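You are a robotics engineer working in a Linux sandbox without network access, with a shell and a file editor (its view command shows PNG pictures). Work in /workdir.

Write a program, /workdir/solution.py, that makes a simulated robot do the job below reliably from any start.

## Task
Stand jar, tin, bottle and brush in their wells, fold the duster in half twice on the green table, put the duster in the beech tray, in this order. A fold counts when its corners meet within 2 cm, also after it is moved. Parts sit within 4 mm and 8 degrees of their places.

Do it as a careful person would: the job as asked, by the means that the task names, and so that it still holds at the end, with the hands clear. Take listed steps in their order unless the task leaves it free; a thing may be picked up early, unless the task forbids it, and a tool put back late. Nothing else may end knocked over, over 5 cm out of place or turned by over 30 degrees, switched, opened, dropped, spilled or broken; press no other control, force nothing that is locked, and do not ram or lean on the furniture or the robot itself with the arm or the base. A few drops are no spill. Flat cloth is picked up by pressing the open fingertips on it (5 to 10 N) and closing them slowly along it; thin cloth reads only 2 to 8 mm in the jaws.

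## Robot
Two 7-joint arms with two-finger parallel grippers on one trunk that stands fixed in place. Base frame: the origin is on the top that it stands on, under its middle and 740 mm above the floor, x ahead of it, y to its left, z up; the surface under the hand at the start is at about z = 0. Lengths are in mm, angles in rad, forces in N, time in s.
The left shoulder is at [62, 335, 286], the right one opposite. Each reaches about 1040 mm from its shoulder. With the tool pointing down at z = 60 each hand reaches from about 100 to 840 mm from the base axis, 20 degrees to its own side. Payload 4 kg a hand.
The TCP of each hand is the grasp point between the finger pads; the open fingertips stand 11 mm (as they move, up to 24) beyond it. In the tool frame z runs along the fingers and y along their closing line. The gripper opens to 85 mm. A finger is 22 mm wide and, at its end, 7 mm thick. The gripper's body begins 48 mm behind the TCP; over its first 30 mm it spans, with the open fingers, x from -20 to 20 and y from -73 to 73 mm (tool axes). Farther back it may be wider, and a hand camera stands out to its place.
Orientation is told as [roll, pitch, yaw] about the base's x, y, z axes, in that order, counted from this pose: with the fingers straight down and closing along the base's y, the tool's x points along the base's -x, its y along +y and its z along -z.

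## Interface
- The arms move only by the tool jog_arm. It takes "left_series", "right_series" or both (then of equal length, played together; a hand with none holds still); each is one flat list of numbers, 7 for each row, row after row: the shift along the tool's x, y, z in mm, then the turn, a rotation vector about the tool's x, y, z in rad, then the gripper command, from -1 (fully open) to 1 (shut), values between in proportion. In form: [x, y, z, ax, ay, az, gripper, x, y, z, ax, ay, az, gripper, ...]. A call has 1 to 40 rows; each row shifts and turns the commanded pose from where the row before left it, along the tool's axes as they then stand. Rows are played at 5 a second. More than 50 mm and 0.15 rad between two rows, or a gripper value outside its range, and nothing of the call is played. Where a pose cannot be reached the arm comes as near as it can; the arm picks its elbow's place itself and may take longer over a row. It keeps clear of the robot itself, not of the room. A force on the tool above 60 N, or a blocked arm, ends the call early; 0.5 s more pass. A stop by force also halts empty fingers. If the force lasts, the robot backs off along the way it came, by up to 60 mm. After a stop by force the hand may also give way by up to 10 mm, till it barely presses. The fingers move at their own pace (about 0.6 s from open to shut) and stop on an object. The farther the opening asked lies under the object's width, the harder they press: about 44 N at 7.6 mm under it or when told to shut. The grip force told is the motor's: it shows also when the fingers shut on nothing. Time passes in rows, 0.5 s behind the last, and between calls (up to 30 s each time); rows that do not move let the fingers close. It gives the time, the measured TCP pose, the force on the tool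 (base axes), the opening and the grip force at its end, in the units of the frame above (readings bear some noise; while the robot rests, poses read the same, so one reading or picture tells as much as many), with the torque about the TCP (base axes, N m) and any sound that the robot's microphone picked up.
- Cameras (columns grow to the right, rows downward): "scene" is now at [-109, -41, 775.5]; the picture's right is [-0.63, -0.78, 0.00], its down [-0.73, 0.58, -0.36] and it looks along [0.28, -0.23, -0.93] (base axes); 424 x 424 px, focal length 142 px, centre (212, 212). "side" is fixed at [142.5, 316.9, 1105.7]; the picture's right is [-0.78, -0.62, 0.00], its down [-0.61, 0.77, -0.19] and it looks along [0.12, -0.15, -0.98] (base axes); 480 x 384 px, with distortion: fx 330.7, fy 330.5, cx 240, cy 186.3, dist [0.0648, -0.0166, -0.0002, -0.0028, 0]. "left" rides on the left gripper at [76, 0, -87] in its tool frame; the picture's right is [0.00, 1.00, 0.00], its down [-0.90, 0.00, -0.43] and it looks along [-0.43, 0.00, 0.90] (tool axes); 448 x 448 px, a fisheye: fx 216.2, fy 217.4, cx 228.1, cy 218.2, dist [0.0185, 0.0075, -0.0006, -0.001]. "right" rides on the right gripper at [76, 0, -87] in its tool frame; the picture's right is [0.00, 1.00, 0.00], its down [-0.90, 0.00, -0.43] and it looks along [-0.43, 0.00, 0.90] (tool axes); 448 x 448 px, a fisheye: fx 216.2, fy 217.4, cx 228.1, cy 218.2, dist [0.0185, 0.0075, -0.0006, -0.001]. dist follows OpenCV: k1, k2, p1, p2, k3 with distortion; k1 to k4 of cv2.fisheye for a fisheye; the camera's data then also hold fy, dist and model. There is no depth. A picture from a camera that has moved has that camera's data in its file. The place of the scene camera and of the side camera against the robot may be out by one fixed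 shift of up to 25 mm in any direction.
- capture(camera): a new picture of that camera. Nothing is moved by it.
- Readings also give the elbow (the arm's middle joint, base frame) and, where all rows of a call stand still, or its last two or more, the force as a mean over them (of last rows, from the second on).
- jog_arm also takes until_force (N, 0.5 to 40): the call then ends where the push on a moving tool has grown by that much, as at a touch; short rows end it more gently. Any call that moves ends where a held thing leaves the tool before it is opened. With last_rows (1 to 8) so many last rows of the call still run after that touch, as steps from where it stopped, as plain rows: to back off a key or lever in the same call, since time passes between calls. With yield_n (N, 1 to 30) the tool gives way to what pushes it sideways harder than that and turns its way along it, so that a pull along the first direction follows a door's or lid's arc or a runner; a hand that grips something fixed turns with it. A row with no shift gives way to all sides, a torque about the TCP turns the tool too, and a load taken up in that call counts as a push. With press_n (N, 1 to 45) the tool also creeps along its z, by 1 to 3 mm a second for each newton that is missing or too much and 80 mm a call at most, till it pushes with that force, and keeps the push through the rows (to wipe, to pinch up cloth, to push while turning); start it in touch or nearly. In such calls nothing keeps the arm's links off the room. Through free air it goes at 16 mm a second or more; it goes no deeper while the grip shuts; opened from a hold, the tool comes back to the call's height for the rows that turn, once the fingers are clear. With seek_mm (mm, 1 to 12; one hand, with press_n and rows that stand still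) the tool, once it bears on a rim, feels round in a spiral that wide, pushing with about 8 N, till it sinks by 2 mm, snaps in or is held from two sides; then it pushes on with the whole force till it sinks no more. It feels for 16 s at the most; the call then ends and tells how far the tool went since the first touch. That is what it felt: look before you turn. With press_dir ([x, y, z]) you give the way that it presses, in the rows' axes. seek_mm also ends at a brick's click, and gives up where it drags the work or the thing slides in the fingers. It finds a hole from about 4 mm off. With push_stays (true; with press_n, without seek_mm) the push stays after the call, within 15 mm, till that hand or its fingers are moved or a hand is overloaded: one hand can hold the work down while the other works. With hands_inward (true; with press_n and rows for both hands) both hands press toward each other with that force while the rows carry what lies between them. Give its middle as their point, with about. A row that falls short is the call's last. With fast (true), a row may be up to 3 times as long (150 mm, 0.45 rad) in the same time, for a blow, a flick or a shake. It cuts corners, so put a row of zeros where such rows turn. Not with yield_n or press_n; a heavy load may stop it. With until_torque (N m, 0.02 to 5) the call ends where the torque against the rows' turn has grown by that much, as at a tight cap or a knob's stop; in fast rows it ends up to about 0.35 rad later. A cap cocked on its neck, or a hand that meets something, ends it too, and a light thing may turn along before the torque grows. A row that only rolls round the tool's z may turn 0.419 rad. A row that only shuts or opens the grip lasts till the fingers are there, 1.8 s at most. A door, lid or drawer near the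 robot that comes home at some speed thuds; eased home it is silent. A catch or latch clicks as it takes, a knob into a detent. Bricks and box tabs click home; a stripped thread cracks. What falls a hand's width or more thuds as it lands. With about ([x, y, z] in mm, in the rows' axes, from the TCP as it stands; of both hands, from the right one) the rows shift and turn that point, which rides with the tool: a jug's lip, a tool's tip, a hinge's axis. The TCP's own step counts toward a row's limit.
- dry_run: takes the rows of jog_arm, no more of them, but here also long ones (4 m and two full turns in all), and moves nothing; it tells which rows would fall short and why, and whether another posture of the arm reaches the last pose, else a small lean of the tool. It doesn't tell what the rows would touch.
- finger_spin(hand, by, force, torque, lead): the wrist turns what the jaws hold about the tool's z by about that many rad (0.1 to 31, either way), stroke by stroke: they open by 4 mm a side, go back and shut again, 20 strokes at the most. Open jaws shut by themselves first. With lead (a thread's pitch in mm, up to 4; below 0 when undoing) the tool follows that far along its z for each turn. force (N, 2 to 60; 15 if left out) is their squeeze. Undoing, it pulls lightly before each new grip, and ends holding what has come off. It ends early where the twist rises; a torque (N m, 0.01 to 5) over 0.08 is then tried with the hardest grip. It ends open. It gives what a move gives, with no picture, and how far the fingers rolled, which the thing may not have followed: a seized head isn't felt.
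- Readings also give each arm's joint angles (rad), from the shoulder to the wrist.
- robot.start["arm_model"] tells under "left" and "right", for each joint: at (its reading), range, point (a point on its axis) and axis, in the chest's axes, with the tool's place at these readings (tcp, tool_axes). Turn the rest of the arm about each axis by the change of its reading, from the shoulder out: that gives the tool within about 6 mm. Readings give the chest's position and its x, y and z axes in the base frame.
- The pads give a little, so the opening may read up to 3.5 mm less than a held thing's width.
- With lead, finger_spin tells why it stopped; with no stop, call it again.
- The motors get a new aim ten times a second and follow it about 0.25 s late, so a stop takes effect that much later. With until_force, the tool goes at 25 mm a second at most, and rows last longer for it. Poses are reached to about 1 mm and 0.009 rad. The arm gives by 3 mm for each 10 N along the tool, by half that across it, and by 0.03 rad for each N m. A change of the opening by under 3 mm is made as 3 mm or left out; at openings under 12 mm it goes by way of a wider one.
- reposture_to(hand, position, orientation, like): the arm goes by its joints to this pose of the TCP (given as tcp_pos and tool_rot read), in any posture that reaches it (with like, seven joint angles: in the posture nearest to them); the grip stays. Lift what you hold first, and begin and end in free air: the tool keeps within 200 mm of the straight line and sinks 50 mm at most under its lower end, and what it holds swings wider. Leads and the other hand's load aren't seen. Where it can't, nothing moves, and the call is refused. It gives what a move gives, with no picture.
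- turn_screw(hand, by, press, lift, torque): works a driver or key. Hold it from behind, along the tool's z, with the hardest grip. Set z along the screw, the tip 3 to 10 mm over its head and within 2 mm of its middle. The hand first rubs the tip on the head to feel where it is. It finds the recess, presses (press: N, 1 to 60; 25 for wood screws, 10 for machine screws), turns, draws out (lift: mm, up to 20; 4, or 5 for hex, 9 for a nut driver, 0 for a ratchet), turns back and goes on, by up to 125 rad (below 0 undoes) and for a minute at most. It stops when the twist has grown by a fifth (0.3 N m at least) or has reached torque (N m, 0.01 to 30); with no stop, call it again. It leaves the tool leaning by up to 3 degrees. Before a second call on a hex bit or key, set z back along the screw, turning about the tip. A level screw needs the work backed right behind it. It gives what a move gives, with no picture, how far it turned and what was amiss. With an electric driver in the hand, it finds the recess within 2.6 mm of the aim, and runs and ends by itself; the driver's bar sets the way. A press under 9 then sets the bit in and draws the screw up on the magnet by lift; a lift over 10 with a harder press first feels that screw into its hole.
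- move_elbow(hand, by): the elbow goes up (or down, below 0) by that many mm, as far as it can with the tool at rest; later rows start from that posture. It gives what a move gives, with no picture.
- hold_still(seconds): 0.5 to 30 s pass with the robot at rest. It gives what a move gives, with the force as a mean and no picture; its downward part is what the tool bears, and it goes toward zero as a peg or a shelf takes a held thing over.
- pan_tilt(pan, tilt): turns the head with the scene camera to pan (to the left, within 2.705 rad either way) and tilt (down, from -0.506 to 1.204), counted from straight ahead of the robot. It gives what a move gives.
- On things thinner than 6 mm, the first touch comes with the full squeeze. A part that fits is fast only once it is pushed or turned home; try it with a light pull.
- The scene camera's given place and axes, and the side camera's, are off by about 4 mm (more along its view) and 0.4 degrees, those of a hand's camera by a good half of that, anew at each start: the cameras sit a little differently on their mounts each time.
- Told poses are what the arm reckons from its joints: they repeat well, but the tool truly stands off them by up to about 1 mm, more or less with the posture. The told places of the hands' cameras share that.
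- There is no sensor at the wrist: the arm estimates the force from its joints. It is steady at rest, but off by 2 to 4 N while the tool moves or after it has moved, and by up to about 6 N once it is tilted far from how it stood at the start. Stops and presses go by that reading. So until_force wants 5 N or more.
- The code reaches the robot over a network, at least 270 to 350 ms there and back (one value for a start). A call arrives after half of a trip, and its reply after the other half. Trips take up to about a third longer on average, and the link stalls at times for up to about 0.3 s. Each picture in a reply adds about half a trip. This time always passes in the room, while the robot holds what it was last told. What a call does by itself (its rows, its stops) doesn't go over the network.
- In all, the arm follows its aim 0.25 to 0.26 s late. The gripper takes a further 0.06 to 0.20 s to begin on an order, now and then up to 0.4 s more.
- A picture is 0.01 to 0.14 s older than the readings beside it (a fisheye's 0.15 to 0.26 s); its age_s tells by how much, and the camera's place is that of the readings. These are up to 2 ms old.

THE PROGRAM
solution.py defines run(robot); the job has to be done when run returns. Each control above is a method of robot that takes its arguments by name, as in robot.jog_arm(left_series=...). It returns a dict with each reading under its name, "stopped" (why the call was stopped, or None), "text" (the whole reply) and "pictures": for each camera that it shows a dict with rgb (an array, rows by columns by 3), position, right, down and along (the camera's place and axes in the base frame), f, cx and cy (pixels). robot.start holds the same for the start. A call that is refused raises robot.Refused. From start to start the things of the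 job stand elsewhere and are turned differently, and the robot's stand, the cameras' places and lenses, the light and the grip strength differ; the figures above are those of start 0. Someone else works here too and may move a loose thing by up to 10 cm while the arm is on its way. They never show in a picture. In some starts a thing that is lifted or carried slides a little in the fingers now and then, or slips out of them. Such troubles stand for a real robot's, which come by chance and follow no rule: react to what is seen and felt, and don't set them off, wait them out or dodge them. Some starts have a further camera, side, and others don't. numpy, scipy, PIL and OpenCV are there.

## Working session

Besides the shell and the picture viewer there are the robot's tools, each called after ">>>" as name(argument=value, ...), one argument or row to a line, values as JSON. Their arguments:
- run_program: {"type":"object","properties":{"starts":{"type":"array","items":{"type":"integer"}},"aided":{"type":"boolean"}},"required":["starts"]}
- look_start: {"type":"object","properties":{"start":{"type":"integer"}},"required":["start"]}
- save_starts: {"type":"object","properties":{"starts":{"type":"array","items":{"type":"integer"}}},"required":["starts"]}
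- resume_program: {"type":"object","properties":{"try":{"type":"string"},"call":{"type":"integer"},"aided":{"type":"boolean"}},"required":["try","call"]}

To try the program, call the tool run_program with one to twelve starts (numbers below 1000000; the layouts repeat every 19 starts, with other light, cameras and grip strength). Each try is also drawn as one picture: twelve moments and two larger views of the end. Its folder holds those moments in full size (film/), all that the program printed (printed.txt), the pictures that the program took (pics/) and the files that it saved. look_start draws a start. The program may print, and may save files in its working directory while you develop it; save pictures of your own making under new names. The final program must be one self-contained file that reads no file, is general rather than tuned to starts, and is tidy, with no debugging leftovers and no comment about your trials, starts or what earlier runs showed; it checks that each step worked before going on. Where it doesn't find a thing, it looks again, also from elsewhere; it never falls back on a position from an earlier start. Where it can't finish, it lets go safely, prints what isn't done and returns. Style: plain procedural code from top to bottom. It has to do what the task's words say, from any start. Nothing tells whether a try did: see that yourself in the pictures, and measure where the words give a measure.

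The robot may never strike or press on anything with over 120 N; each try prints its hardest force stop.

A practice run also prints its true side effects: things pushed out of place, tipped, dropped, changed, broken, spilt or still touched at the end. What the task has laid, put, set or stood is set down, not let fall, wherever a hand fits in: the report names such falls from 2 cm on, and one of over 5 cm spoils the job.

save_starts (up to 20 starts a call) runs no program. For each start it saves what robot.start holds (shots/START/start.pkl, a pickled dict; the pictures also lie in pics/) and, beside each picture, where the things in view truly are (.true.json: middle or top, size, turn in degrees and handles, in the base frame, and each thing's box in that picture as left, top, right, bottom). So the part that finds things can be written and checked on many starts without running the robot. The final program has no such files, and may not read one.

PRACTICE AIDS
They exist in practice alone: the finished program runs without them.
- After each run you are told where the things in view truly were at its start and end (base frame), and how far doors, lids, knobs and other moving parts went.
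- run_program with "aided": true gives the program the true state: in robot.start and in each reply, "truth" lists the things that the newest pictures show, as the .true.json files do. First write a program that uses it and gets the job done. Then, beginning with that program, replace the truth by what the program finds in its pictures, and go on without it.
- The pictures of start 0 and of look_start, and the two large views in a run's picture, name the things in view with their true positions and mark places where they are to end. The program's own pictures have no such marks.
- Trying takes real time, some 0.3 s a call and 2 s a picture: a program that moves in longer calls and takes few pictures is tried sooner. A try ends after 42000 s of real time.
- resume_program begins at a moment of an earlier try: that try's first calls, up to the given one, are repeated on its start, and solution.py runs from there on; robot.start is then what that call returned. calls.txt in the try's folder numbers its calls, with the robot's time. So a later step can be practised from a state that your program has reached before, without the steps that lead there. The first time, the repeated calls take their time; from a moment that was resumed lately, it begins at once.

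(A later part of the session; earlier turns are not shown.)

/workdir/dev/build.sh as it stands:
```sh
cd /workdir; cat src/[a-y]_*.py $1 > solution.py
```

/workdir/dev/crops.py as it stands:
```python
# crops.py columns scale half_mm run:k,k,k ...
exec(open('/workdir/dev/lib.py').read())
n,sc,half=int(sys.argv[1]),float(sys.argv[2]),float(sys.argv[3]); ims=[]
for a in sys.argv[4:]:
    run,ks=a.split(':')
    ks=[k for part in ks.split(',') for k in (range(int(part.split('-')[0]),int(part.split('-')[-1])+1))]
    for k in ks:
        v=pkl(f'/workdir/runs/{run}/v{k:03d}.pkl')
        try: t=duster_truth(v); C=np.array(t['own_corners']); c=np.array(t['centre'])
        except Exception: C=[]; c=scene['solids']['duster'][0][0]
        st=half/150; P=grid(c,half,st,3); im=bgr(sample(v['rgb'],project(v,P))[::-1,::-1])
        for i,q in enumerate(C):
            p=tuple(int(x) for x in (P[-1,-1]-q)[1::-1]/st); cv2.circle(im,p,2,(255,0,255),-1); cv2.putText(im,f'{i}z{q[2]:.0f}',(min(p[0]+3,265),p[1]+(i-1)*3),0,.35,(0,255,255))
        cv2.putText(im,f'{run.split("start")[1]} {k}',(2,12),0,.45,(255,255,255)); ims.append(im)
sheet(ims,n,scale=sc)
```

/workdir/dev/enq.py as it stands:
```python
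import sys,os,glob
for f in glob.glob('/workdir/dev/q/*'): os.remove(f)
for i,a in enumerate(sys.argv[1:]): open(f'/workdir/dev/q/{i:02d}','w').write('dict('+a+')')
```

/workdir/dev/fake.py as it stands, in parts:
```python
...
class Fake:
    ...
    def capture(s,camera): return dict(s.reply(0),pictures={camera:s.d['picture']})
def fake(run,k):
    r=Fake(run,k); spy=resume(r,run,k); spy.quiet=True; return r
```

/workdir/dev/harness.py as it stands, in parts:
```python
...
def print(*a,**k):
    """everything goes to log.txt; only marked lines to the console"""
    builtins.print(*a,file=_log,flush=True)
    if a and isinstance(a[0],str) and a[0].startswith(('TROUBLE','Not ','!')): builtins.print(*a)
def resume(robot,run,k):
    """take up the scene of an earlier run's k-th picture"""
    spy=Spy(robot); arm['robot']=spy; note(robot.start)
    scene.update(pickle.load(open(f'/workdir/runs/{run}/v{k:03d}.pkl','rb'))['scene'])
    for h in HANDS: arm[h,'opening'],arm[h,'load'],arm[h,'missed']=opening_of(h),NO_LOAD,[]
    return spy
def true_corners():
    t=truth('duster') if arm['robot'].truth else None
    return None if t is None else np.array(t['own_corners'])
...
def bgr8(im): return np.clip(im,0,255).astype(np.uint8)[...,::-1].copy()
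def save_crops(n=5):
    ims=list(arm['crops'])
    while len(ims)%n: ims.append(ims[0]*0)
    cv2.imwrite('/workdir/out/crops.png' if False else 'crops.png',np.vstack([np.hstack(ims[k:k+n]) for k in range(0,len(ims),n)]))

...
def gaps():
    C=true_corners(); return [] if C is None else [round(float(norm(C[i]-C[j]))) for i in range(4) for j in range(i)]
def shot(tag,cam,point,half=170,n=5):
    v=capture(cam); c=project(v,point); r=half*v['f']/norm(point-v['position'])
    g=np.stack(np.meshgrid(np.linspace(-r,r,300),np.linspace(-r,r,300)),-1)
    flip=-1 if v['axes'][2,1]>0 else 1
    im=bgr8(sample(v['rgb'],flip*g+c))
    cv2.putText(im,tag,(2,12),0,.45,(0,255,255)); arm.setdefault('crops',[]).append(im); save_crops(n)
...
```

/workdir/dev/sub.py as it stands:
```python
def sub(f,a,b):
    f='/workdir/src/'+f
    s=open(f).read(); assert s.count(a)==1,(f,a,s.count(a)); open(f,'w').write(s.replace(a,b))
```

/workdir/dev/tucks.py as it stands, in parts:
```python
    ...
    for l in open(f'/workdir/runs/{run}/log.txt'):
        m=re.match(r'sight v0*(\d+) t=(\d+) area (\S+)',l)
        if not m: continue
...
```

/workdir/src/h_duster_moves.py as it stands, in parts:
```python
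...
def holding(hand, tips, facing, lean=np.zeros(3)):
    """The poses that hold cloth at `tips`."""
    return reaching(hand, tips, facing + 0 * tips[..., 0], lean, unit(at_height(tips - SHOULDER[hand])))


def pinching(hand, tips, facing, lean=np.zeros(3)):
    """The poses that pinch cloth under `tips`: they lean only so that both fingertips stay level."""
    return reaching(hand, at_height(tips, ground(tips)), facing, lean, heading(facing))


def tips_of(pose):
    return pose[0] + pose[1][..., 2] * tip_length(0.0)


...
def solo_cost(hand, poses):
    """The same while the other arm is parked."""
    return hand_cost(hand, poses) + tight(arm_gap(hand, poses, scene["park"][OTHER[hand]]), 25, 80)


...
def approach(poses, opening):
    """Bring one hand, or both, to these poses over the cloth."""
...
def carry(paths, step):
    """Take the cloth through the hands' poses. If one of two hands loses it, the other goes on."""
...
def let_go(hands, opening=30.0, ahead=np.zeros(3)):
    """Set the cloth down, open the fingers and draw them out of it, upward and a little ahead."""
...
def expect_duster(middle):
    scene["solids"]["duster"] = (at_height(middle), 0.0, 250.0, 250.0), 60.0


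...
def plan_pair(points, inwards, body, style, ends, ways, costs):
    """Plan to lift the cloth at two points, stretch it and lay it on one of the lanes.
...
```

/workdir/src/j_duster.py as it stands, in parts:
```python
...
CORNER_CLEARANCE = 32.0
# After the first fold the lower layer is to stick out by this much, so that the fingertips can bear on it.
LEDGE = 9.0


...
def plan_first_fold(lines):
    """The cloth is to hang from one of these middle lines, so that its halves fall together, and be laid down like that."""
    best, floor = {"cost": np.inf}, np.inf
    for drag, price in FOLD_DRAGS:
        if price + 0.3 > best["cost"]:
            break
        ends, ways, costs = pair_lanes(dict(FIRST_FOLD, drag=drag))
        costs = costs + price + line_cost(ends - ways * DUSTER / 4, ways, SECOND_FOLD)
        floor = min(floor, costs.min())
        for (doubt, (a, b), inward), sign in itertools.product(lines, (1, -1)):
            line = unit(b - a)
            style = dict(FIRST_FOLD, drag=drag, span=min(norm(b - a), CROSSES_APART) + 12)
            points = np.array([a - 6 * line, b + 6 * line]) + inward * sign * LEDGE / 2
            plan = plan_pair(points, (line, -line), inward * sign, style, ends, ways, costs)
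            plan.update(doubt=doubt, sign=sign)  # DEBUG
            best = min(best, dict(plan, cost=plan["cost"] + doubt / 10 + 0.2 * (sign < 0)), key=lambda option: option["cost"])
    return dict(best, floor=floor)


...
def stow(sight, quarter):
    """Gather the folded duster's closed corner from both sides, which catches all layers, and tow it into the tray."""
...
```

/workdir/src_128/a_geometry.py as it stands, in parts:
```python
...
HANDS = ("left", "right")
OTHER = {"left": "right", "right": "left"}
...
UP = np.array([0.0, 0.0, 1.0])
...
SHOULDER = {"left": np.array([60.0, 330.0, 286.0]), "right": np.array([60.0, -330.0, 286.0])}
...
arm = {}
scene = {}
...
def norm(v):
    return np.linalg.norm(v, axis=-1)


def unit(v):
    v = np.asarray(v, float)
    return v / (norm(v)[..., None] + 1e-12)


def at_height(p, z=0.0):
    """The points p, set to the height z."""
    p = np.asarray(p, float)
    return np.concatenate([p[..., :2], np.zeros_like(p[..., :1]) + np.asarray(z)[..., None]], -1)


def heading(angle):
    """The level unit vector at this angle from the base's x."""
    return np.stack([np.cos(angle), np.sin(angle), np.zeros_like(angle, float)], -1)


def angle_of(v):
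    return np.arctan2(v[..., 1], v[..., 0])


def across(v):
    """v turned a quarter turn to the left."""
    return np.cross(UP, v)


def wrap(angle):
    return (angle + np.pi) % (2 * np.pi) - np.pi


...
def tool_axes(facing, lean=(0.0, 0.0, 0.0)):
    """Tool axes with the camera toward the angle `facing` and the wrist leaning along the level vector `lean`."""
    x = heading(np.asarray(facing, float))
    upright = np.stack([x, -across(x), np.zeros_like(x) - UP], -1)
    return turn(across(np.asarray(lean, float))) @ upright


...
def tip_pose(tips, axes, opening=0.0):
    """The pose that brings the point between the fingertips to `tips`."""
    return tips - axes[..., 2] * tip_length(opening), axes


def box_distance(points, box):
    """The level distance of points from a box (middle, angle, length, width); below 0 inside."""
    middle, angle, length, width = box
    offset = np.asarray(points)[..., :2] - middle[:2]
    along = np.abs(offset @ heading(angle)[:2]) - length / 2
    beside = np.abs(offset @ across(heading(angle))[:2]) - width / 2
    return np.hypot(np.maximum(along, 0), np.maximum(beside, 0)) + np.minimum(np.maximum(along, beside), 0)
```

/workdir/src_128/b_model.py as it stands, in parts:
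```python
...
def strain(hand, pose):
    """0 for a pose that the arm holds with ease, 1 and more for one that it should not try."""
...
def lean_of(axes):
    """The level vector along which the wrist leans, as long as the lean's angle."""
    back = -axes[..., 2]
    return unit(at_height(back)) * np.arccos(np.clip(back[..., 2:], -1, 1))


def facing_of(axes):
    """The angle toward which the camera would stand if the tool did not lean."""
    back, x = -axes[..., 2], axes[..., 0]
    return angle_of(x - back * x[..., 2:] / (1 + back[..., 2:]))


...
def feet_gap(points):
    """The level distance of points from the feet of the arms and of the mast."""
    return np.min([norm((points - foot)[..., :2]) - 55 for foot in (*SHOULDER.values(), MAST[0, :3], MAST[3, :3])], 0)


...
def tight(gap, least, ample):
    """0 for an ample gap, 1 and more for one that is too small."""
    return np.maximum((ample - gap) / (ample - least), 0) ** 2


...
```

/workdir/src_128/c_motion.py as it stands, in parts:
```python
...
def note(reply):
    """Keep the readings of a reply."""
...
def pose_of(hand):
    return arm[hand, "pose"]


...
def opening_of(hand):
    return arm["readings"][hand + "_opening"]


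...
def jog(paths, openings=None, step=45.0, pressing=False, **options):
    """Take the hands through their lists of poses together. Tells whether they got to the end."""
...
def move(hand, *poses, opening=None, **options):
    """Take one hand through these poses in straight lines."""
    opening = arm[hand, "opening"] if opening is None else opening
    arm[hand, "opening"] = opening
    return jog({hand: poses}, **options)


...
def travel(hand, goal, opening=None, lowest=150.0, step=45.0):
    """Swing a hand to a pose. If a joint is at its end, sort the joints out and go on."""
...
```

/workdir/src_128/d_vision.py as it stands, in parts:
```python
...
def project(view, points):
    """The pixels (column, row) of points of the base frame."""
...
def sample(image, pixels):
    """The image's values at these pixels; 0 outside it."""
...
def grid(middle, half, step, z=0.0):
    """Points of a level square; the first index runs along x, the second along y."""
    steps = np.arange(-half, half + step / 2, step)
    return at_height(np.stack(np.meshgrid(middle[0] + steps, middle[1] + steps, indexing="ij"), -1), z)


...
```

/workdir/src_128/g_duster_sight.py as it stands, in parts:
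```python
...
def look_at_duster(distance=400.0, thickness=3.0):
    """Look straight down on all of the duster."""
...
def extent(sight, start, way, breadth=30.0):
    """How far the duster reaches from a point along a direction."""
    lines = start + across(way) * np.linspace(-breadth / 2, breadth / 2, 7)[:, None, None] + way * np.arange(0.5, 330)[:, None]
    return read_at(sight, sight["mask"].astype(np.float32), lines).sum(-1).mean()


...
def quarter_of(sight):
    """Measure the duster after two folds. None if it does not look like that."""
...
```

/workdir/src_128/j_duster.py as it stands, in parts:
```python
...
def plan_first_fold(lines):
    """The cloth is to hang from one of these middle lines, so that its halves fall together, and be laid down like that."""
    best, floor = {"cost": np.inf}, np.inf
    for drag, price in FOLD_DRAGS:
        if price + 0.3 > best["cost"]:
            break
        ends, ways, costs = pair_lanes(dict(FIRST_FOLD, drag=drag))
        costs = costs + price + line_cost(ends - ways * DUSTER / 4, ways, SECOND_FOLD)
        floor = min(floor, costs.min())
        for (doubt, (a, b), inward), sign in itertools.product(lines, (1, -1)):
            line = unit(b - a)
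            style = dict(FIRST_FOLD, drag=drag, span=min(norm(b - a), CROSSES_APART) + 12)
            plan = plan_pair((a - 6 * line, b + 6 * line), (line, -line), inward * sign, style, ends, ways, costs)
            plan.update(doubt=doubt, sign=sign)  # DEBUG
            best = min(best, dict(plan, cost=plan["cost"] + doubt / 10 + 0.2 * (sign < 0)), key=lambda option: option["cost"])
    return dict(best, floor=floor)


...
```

```bash
cd /workdir; python3 - <<'E'
exec(open('/workdir/dev/sub.py').read())
sub('j_duster.py','''            points = np.array([a - 6 * line, b + 6 * line]) + inward * sign * LEDGE / 2
            plan = plan_pair(points, (line, -line), inward * sign, style, ends, ways, costs)''','''            plan = plan_pair((a - 6 * line, b + 6 * line), (line, -line), inward * sign, style, ends, ways, costs)''')
sub('j_duster.py','''# After the first fold the lower layer is to stick out by this much, so that the fingertips can bear on it.
LEDGE = 9.0
''','')
E
cat > dev/x52.py <<'E'
import os
def variant():
    for f in sorted(os.listdir('/workdir/dev/q')):
        try: os.rename('/workdir/dev/q/'+f,'/workdir/dev/taken_'+f)
        except OSError: continue
        v=eval(open('/workdir/dev/taken_'+f).read()); os.remove('/workdir/dev/taken_'+f); print('! variant',v); return v
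    return {}
def held(tag,hand,way):
    capture('scene'); C=true_corners()
    if C is None: return
    C=C-tips_of(pose_of(hand)); a=across(way)
    print('!',tag,' '.join(f'({c@way:.0f},{c@a:.0f},{c[2]:.0f})' for c in C),max(gaps()),opening_of(hand))
def diag(tag,out):
    C=true_corners(); m=C.mean(0)*[1,1,0]; a=across(out)
    print('!',tag,' '.join(f'({(c-m)@out:.0f},{(c-m)@a:.0f},z{c[2]:.0f})' for c in C),max(gaps()))
def crop(v,m,half,tag):
    P=grid(m,half,half/149.6,6); im=bgr8(sample(v['rgb'],project(v,P))[::-1,::-1]); cv2.putText(im,tag,(2,12),0,.45,(0,255,255))
    arm.setdefault('crops',[]).append(cv2.resize(im,(300,300))); save_crops(5)
CURVES=dict(rim=[(-190,152),(-100,135),(-50,110),(0,75),(35,45),(56,14)],
            inside=[(-85,175),(-80,150),(-65,128),(-40,108),(0,75),(35,42),(56,14)],
            long=[(-330,152),(-300,125),(-240,95),(-150,85),(-60,75),(0,58),(35,38),(56,14)])
def edge_stow(s,q,n,V):
    side=max(q['ways'],key=lambda w:abs(w@across(n))); tray,angle=scene['solids']['tray'][0][:2]
    mid=s['box'][0]+side*V.get('along',0.); edge=mid+n*extent(s,mid,n)
    inner=V.get('inner',30.); W=inner+V.get('gap',10.); press=V.get('press',3.); share=V.get('share',1.)
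    base=edge-n*inner; st=np.array(CURVES[V.get('curve','rim')],float); st[:,1]+=(30-inner)*np.linspace(1,0,len(st)); st[-1,0]+=30-inner; opts=[]
    for hand,spin,way in itertools.product(HANDS,(-np.pi/2,np.pi/2),heading(angle+np.arange(4)*np.pi/2)):
        f=angle_of(n)+spin; take=tip_pose(base+n*W/2,tool_axes(f)); take=pinching(hand,base+n*W/2,f)
        tips=at_height(tray+way*st[:,:1],st[:,1]); L=way*np.linspace(0,V.get('lead',.2),len(tips))[:,None]
        path=holding(hand,tips,angle_of(way)+spin,L)
        opts.append((solo_cost(hand,take)+2*norm(lean_of(take[1]))**2+np.max(strain(hand,path))+.03*np.max(wrap(facing_of(path[1])-angle_of(tips-SHOULDER[hand]))**2)+2*norm(lean_of(path[1][-1])-L[-1])**2
                     +min(tight(-box_distance(tips[0],scene["table"]),0,80),2)+tight(feet_gap(tips).min(),30,100),hand,f,path,way,lean_of(take[1])))
    c,hand,f,path,way,L0=min(opts,key=lambda o:o[0]); diag(f'quarter {c:.1f} {hand} lean {norm(L0):.2f} {way.round(1)}',-q['closed'])
    def pose(o,h):
        t=min(math.asin(min(V.get('drop',6.)/(o+7),1)),V.get('tmax',.2)); mid=base+n*(o/2*share+W/2*(1-share)); A=tool_axes(f,L0+n*t)
        return tip_pose(at_height(mid,h+(o/2+7)*math.sin(t)+11*abs(A[2,0])),A,o)
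    approach({hand:pose(W,90)},W); move(hand,pose(W,25)); jog({hand:[pose(W,-press)]*3},pressing=True); F=[arm['readings'][hand+'_contact_force'][2]]
    os_=[*np.arange(W,0,-V.get('pace',5.)),0.,0.,0.]
    jog({hand:[pose(o,-press) for o in os_]},{hand:os_},pressing=True); F+=[opening_of(hand)]
    jog({hand:[pose(0.,h) for h in (3,8,25)]}); held(f'gathered {F}',hand,n); shot('gathered',hand,base-n*30,110,5)
    start=tips_of(pose_of(hand)); top=V.get('top',230.)
    up=np.array(V.get('peel',[(-8,60),(-35,105),(-80,140),(-110,165),(-110,top)]),float)
    carry({hand:holding(hand,at_height(start+n*up[:,:1],up[:,1]),f)},20.); held('hang',hand,n)
    if V.get('see',1):
        o=OTHER[hand]; note(arm['robot'].pan_tilt(pan=float(angle_of(start-n*110-[-100,0,0])),tilt=1.1)) if False else None
        shot('hang',hand,tips_of(pose_of(hand))-UP*60,110,5); shot('hang','scene',tips_of(pose_of(hand))-UP*60,130,5)
    above=holding(hand,at_height(tips_of(path)[0],top),facing_of(path[1][0]))
    travel(hand,above,lowest=min(above[0][2],pose_of(hand)[0][2]),step=V.get('speed',30.)); held('there',hand,way)
    k=len(st)-3; carry({hand:(path[0][:k],path[1][:k])},20.); held('mid',hand,way)
    carry({hand:(path[0][k:],path[1][k:])},20.); held('laid',hand,way)
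    expect_duster(tray); let_go([hand],V.get('release',30.),way*V.get('ahead',.3))
    s=look_at_duster(240.,6.); out=unit(at_height(true_corners().mean(0)-s['box'][0])); diag(f'end A{s["area"]:.2f}',out); crop(s['view'],tray,130,'end')
def run(robot):
    V=variant()
    try:
        run_,k,call=V.get('state',('129_start59',24,154))
        spy=resume(robot,run_,k); spy.quiet=True
        way=np.array(json.loads(open(f'/workdir/runs/{run_}/stow.jsonl').readline())['way'])
        look_at_tray(); s=look_at_duster(240.,6.); q=quarter_of(s); n=-min(q['ways'],key=lambda w:w@way)
        if V.get('other'): n=-max(q['ways'],key=lambda w:w@way)
        edge_stow(s,q,n,V)
    except Trouble as t: print('TROUBLE',t)
E
sh dev/build.sh "dev/harness.py dev/x52.py"; python3 dev/enq.py ""; cat > /tmp/f1.py <<'E'
exec(open('/workdir/dev/fake.py').read())
look_at_tray=lambda:None
run(Fake('129_start59',24))
E
python3 /tmp/f1.py 2>&1 | tail -12 | cut -c1-200; python3 dev/enq.py ""
```

```text
! variant {}
! quarter 0.2 left lean 0.30 [0.2 1.  0. ] (3,2,z9) (-1,5,z2) (-1,-4,z1) (-1,-3,z12) 13
! gathered [0.9, 4.0] (-130,78,-21) (-129,73,-28) (-122,79,-29) (-123,78,-18) 13 4.0
! hang (-20,78,-221) (-19,73,-228) (-12,79,-229) (-13,78,-218) 13 4.0
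! there (-476,-79,-221) (-481,-81,-228) (-474,-87,-229) (-475,-86,-218) 13 4.0
! mid (-616,-79,-101) (-621,-81,-108) (-614,-87,-109) (-615,-86,-98) 13 4.0
! laid (-722,-79,-5) (-727,-81,-12) (-720,-87,-13) (-721,-86,-2) 13 4.0
! end A0.27 (3,2,z9) (-1,5,z2) (-1,-4,z1) (-1,-3,z12) 13
```

>>> resume_program(
  try="129_start59",
  call=154,
  aided=true,
)

```text
start 59: the program ran to its end; ended at 686 s after 28 calls; force stops 0; side effects: none; picture: runs/130_start59/film.png
truly, at the start (base frame, mm): oak holder middle [260.0, 61.0, 14.0], turned -51.0 degrees; beeswax jar middle [456.0, 116.0, 35.0], turned -144.0 degrees; polish tin middle [418.0, -67.0, 43.0], turned -46.0 degrees; oil bottle middle [546.0, -15.0, 15.0], turned -92.0 degrees; stubby brush middle [468.0, 34.0, 53.0], turned 96.0 degrees; duster middle [151.0, 599.0, 26.0], its own corners [[111.0, 634.0, 1.0], [185.0, 680.0, 4.0], [239.0, 646.0, 1.0], [103.0, 579.0, 35.0]], 15% lying open; green table top [165.0, 110.0, 0.0], turned 90.0 degrees; beech tray top [426.0, 533.0, 4.0], turned 80.0 degrees; polish board middle [445.0, 30.0, 4.0], turned 90.0 degrees; beech tray middle [426.0, 533.0, 13.0], turned 80.0 degrees
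truly, at the end (base frame, mm): oak holder middle [260.0, 61.0, 14.0], turned -51.0 degrees; beeswax jar middle [456.0, 116.0, 35.0], turned -144.0 degrees; polish tin middle [418.0, -67.0, 43.0], turned -46.0 degrees; oil bottle middle [546.0, -15.0, 15.0], turned -92.0 degrees; stubby brush middle [468.0, 34.0, 53.0], turned 96.0 degrees; duster middle [411.0, 530.0, 8.0], its own corners [[320.0, 480.0, 15.0], [322.0, 479.0, 12.0], [318.0, 487.0, 15.0], [329.0, 478.0, 15.0]], 27% lying open; green table top [165.0, 110.0, 0.0], turned 90.0 degrees; beech tray top [426.0, 533.0, 4.0], turned 80.0 degrees; beech tray middle [426.0, 533.0, 13.0], turned 80.0 degrees
! variant {}
! quarter 0.2 left lean 0.30 [0.2 1.  0. ] (3,2,z9) (-1,5,z2) (-1,-4,z1) (-1,-3,z12) 13
! gathered [6.2, 8.1] (-134,78,-19) (-133,73,-27) (-126,80,-28) (-127,78,-17) 13 5.1
! hang (-39,58,-140) (-26,66,-141) (-17,81,-138) (-41,50,-137) 39 3.9
! there (-34,51,-141) (-23,56,-143) (-16,72,-140) (-35,39,-138) 38 3.6
! mid (-83,92,-102) (-79,90,-107) (-72,99,-104) (-84,82,-101) 21 3.6
! laid (-130,94,-1) (-130,93,-4) (-123,97,-1) (-130,85,-1) 14 3.9
! end A0.25 (2,-0,z15) (1,2,z12) (1,-7,z15) (-4,6,z15) 14
```

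View /workdir/runs/130_start59/crops.png

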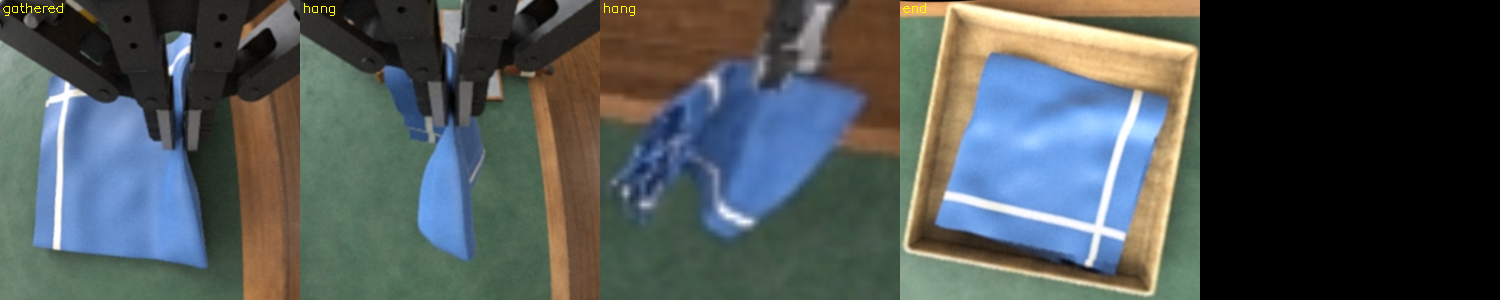

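```bash
cd /workdir; for s in 58 62 63; do echo "== $s"; grep -E "^(sight|pair|hang|Looking|stretch|taut)" runs/129_start$s/log.txt | sed -E 's/ whole.*//; s/^pair ([0-9.]+) ([0-9]+).*/P\2 c\1/; s/^hang ([a-z]+) ([-0-9.]+).*/H c\2/; s/^sight v0//; s/ area//; s/^taut ([0-9]+) ([A-Za-z]+).*/taut\1\2/; s/Looking again: the/!/' | tr '\n' ' ' | cut -c1-1100; echo; done; python3 dev/crops.py 7 0.72 230 129_start58:14,16,17,18,19,21,23 129_start62:13,14,15,16,17,18,19 129_start63:14,15,16,18,19,20,22 129_start72:17,18,19,20,21,22,23 2>&1 | tail -3
```

```text
== 58
12 t=113 0.19 H c-0.45 14 t=158 0.27 stretch 3.87 P330 c3.87 taut159stopped 16 t=228 0.26 P152 c1.98 ! left hand has not caught the duster. 17 t=293 0.28 stretch 1.99 P330 c1.99 ! left hand has not caught the duster. 18 t=351 0.29 stretch 2.73 P330 c2.73 taut329None 19 t=426 0.48 P164 c1.8 21 t=499 0.40 P164 c2.21 23 t=573 0.39 P164 c1.55 25 t=633 0.33 P164 c1.96 27 t=693 0.33 H c-1.43 28 t=759 0.33 stretch 2.76 P330 c2.76 taut263stopped 30 t=828 0.21 stretch 4.23 P330 c4.23 taut277stopped 31 t=903 0.35 P116 c3.51 32 t=963 0.41 

== 62
12 t=114 0.24 H c-0.11 ! left hand has not caught the duster. 13 t=145 0.25 stretch inf H c0.22 14 t=212 0.43 P180 c1.57 ! left hand has not caught the duster. 15 t=280 0.43 stretch 2.55 H c-0.92 16 t=323 0.44 stretch 2.42 H c-0.8 17 t=376 0.43 stretch 1.17 P330 c1.17 ! right hand has not caught the duster. 18 t=427 0.43 stretch 1.42 P330 c1.42 taut329None 19 t=487 0.50 P164 c1.48 20 t=557 0.94 P263 c1.22 21 t=612 0.49 22 t=624 0.50 P168 c1.29 23 t=674 0.51 stretch 1.89 H c-0.94 24 t=726 0.44 P152 c2.02 25 t=788 0.46 stretch 2.11 H c-0.92 27 t=850 0.46 stretch 1.82 P330 c1.82 ! right hand has not caught the duster. 28 t=903 0.45 stretch 1.87 P330 c1.87 taut235stopped 29 t=966 0.47 

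== 63
13 t=128 0.26 stretch 4.05 P330 c4.05 ! right hand has not caught the duster. 14 t=218 0.28 stretch 3.24 P330 c3.24 ! right hand has not caught the duster. 15 t=297 0.27 stretch 3.82 P330 c3.82 ! left hand has not caught the duster. 16 t=373 0.27 stretch 4.02 P330 c4.02 taut259stopped 18 t=466 0.42 stretch 1.07 P330 c1.07 ! right hand has not caught the duster. 19 t=526 0.42 stretch 1.68 P330 c1.68 taut309stopped 20 t=588 0.63 P140 c1.96 22 t=666 0.36 P164 c1.7 23 t=736 0.39 H c-1.1 24 t=786 0.35 stretch 2.34 P330 c2.34 ! right hand has not caught the duster. 25 t=850 0.35 stretch 1.97 P330 c1.97 ! right hand has not caught the duster. 26 t=912 0.35 stretch 2.12 P330 c2.12 taut307stopped 28 t=986 0.27 
```

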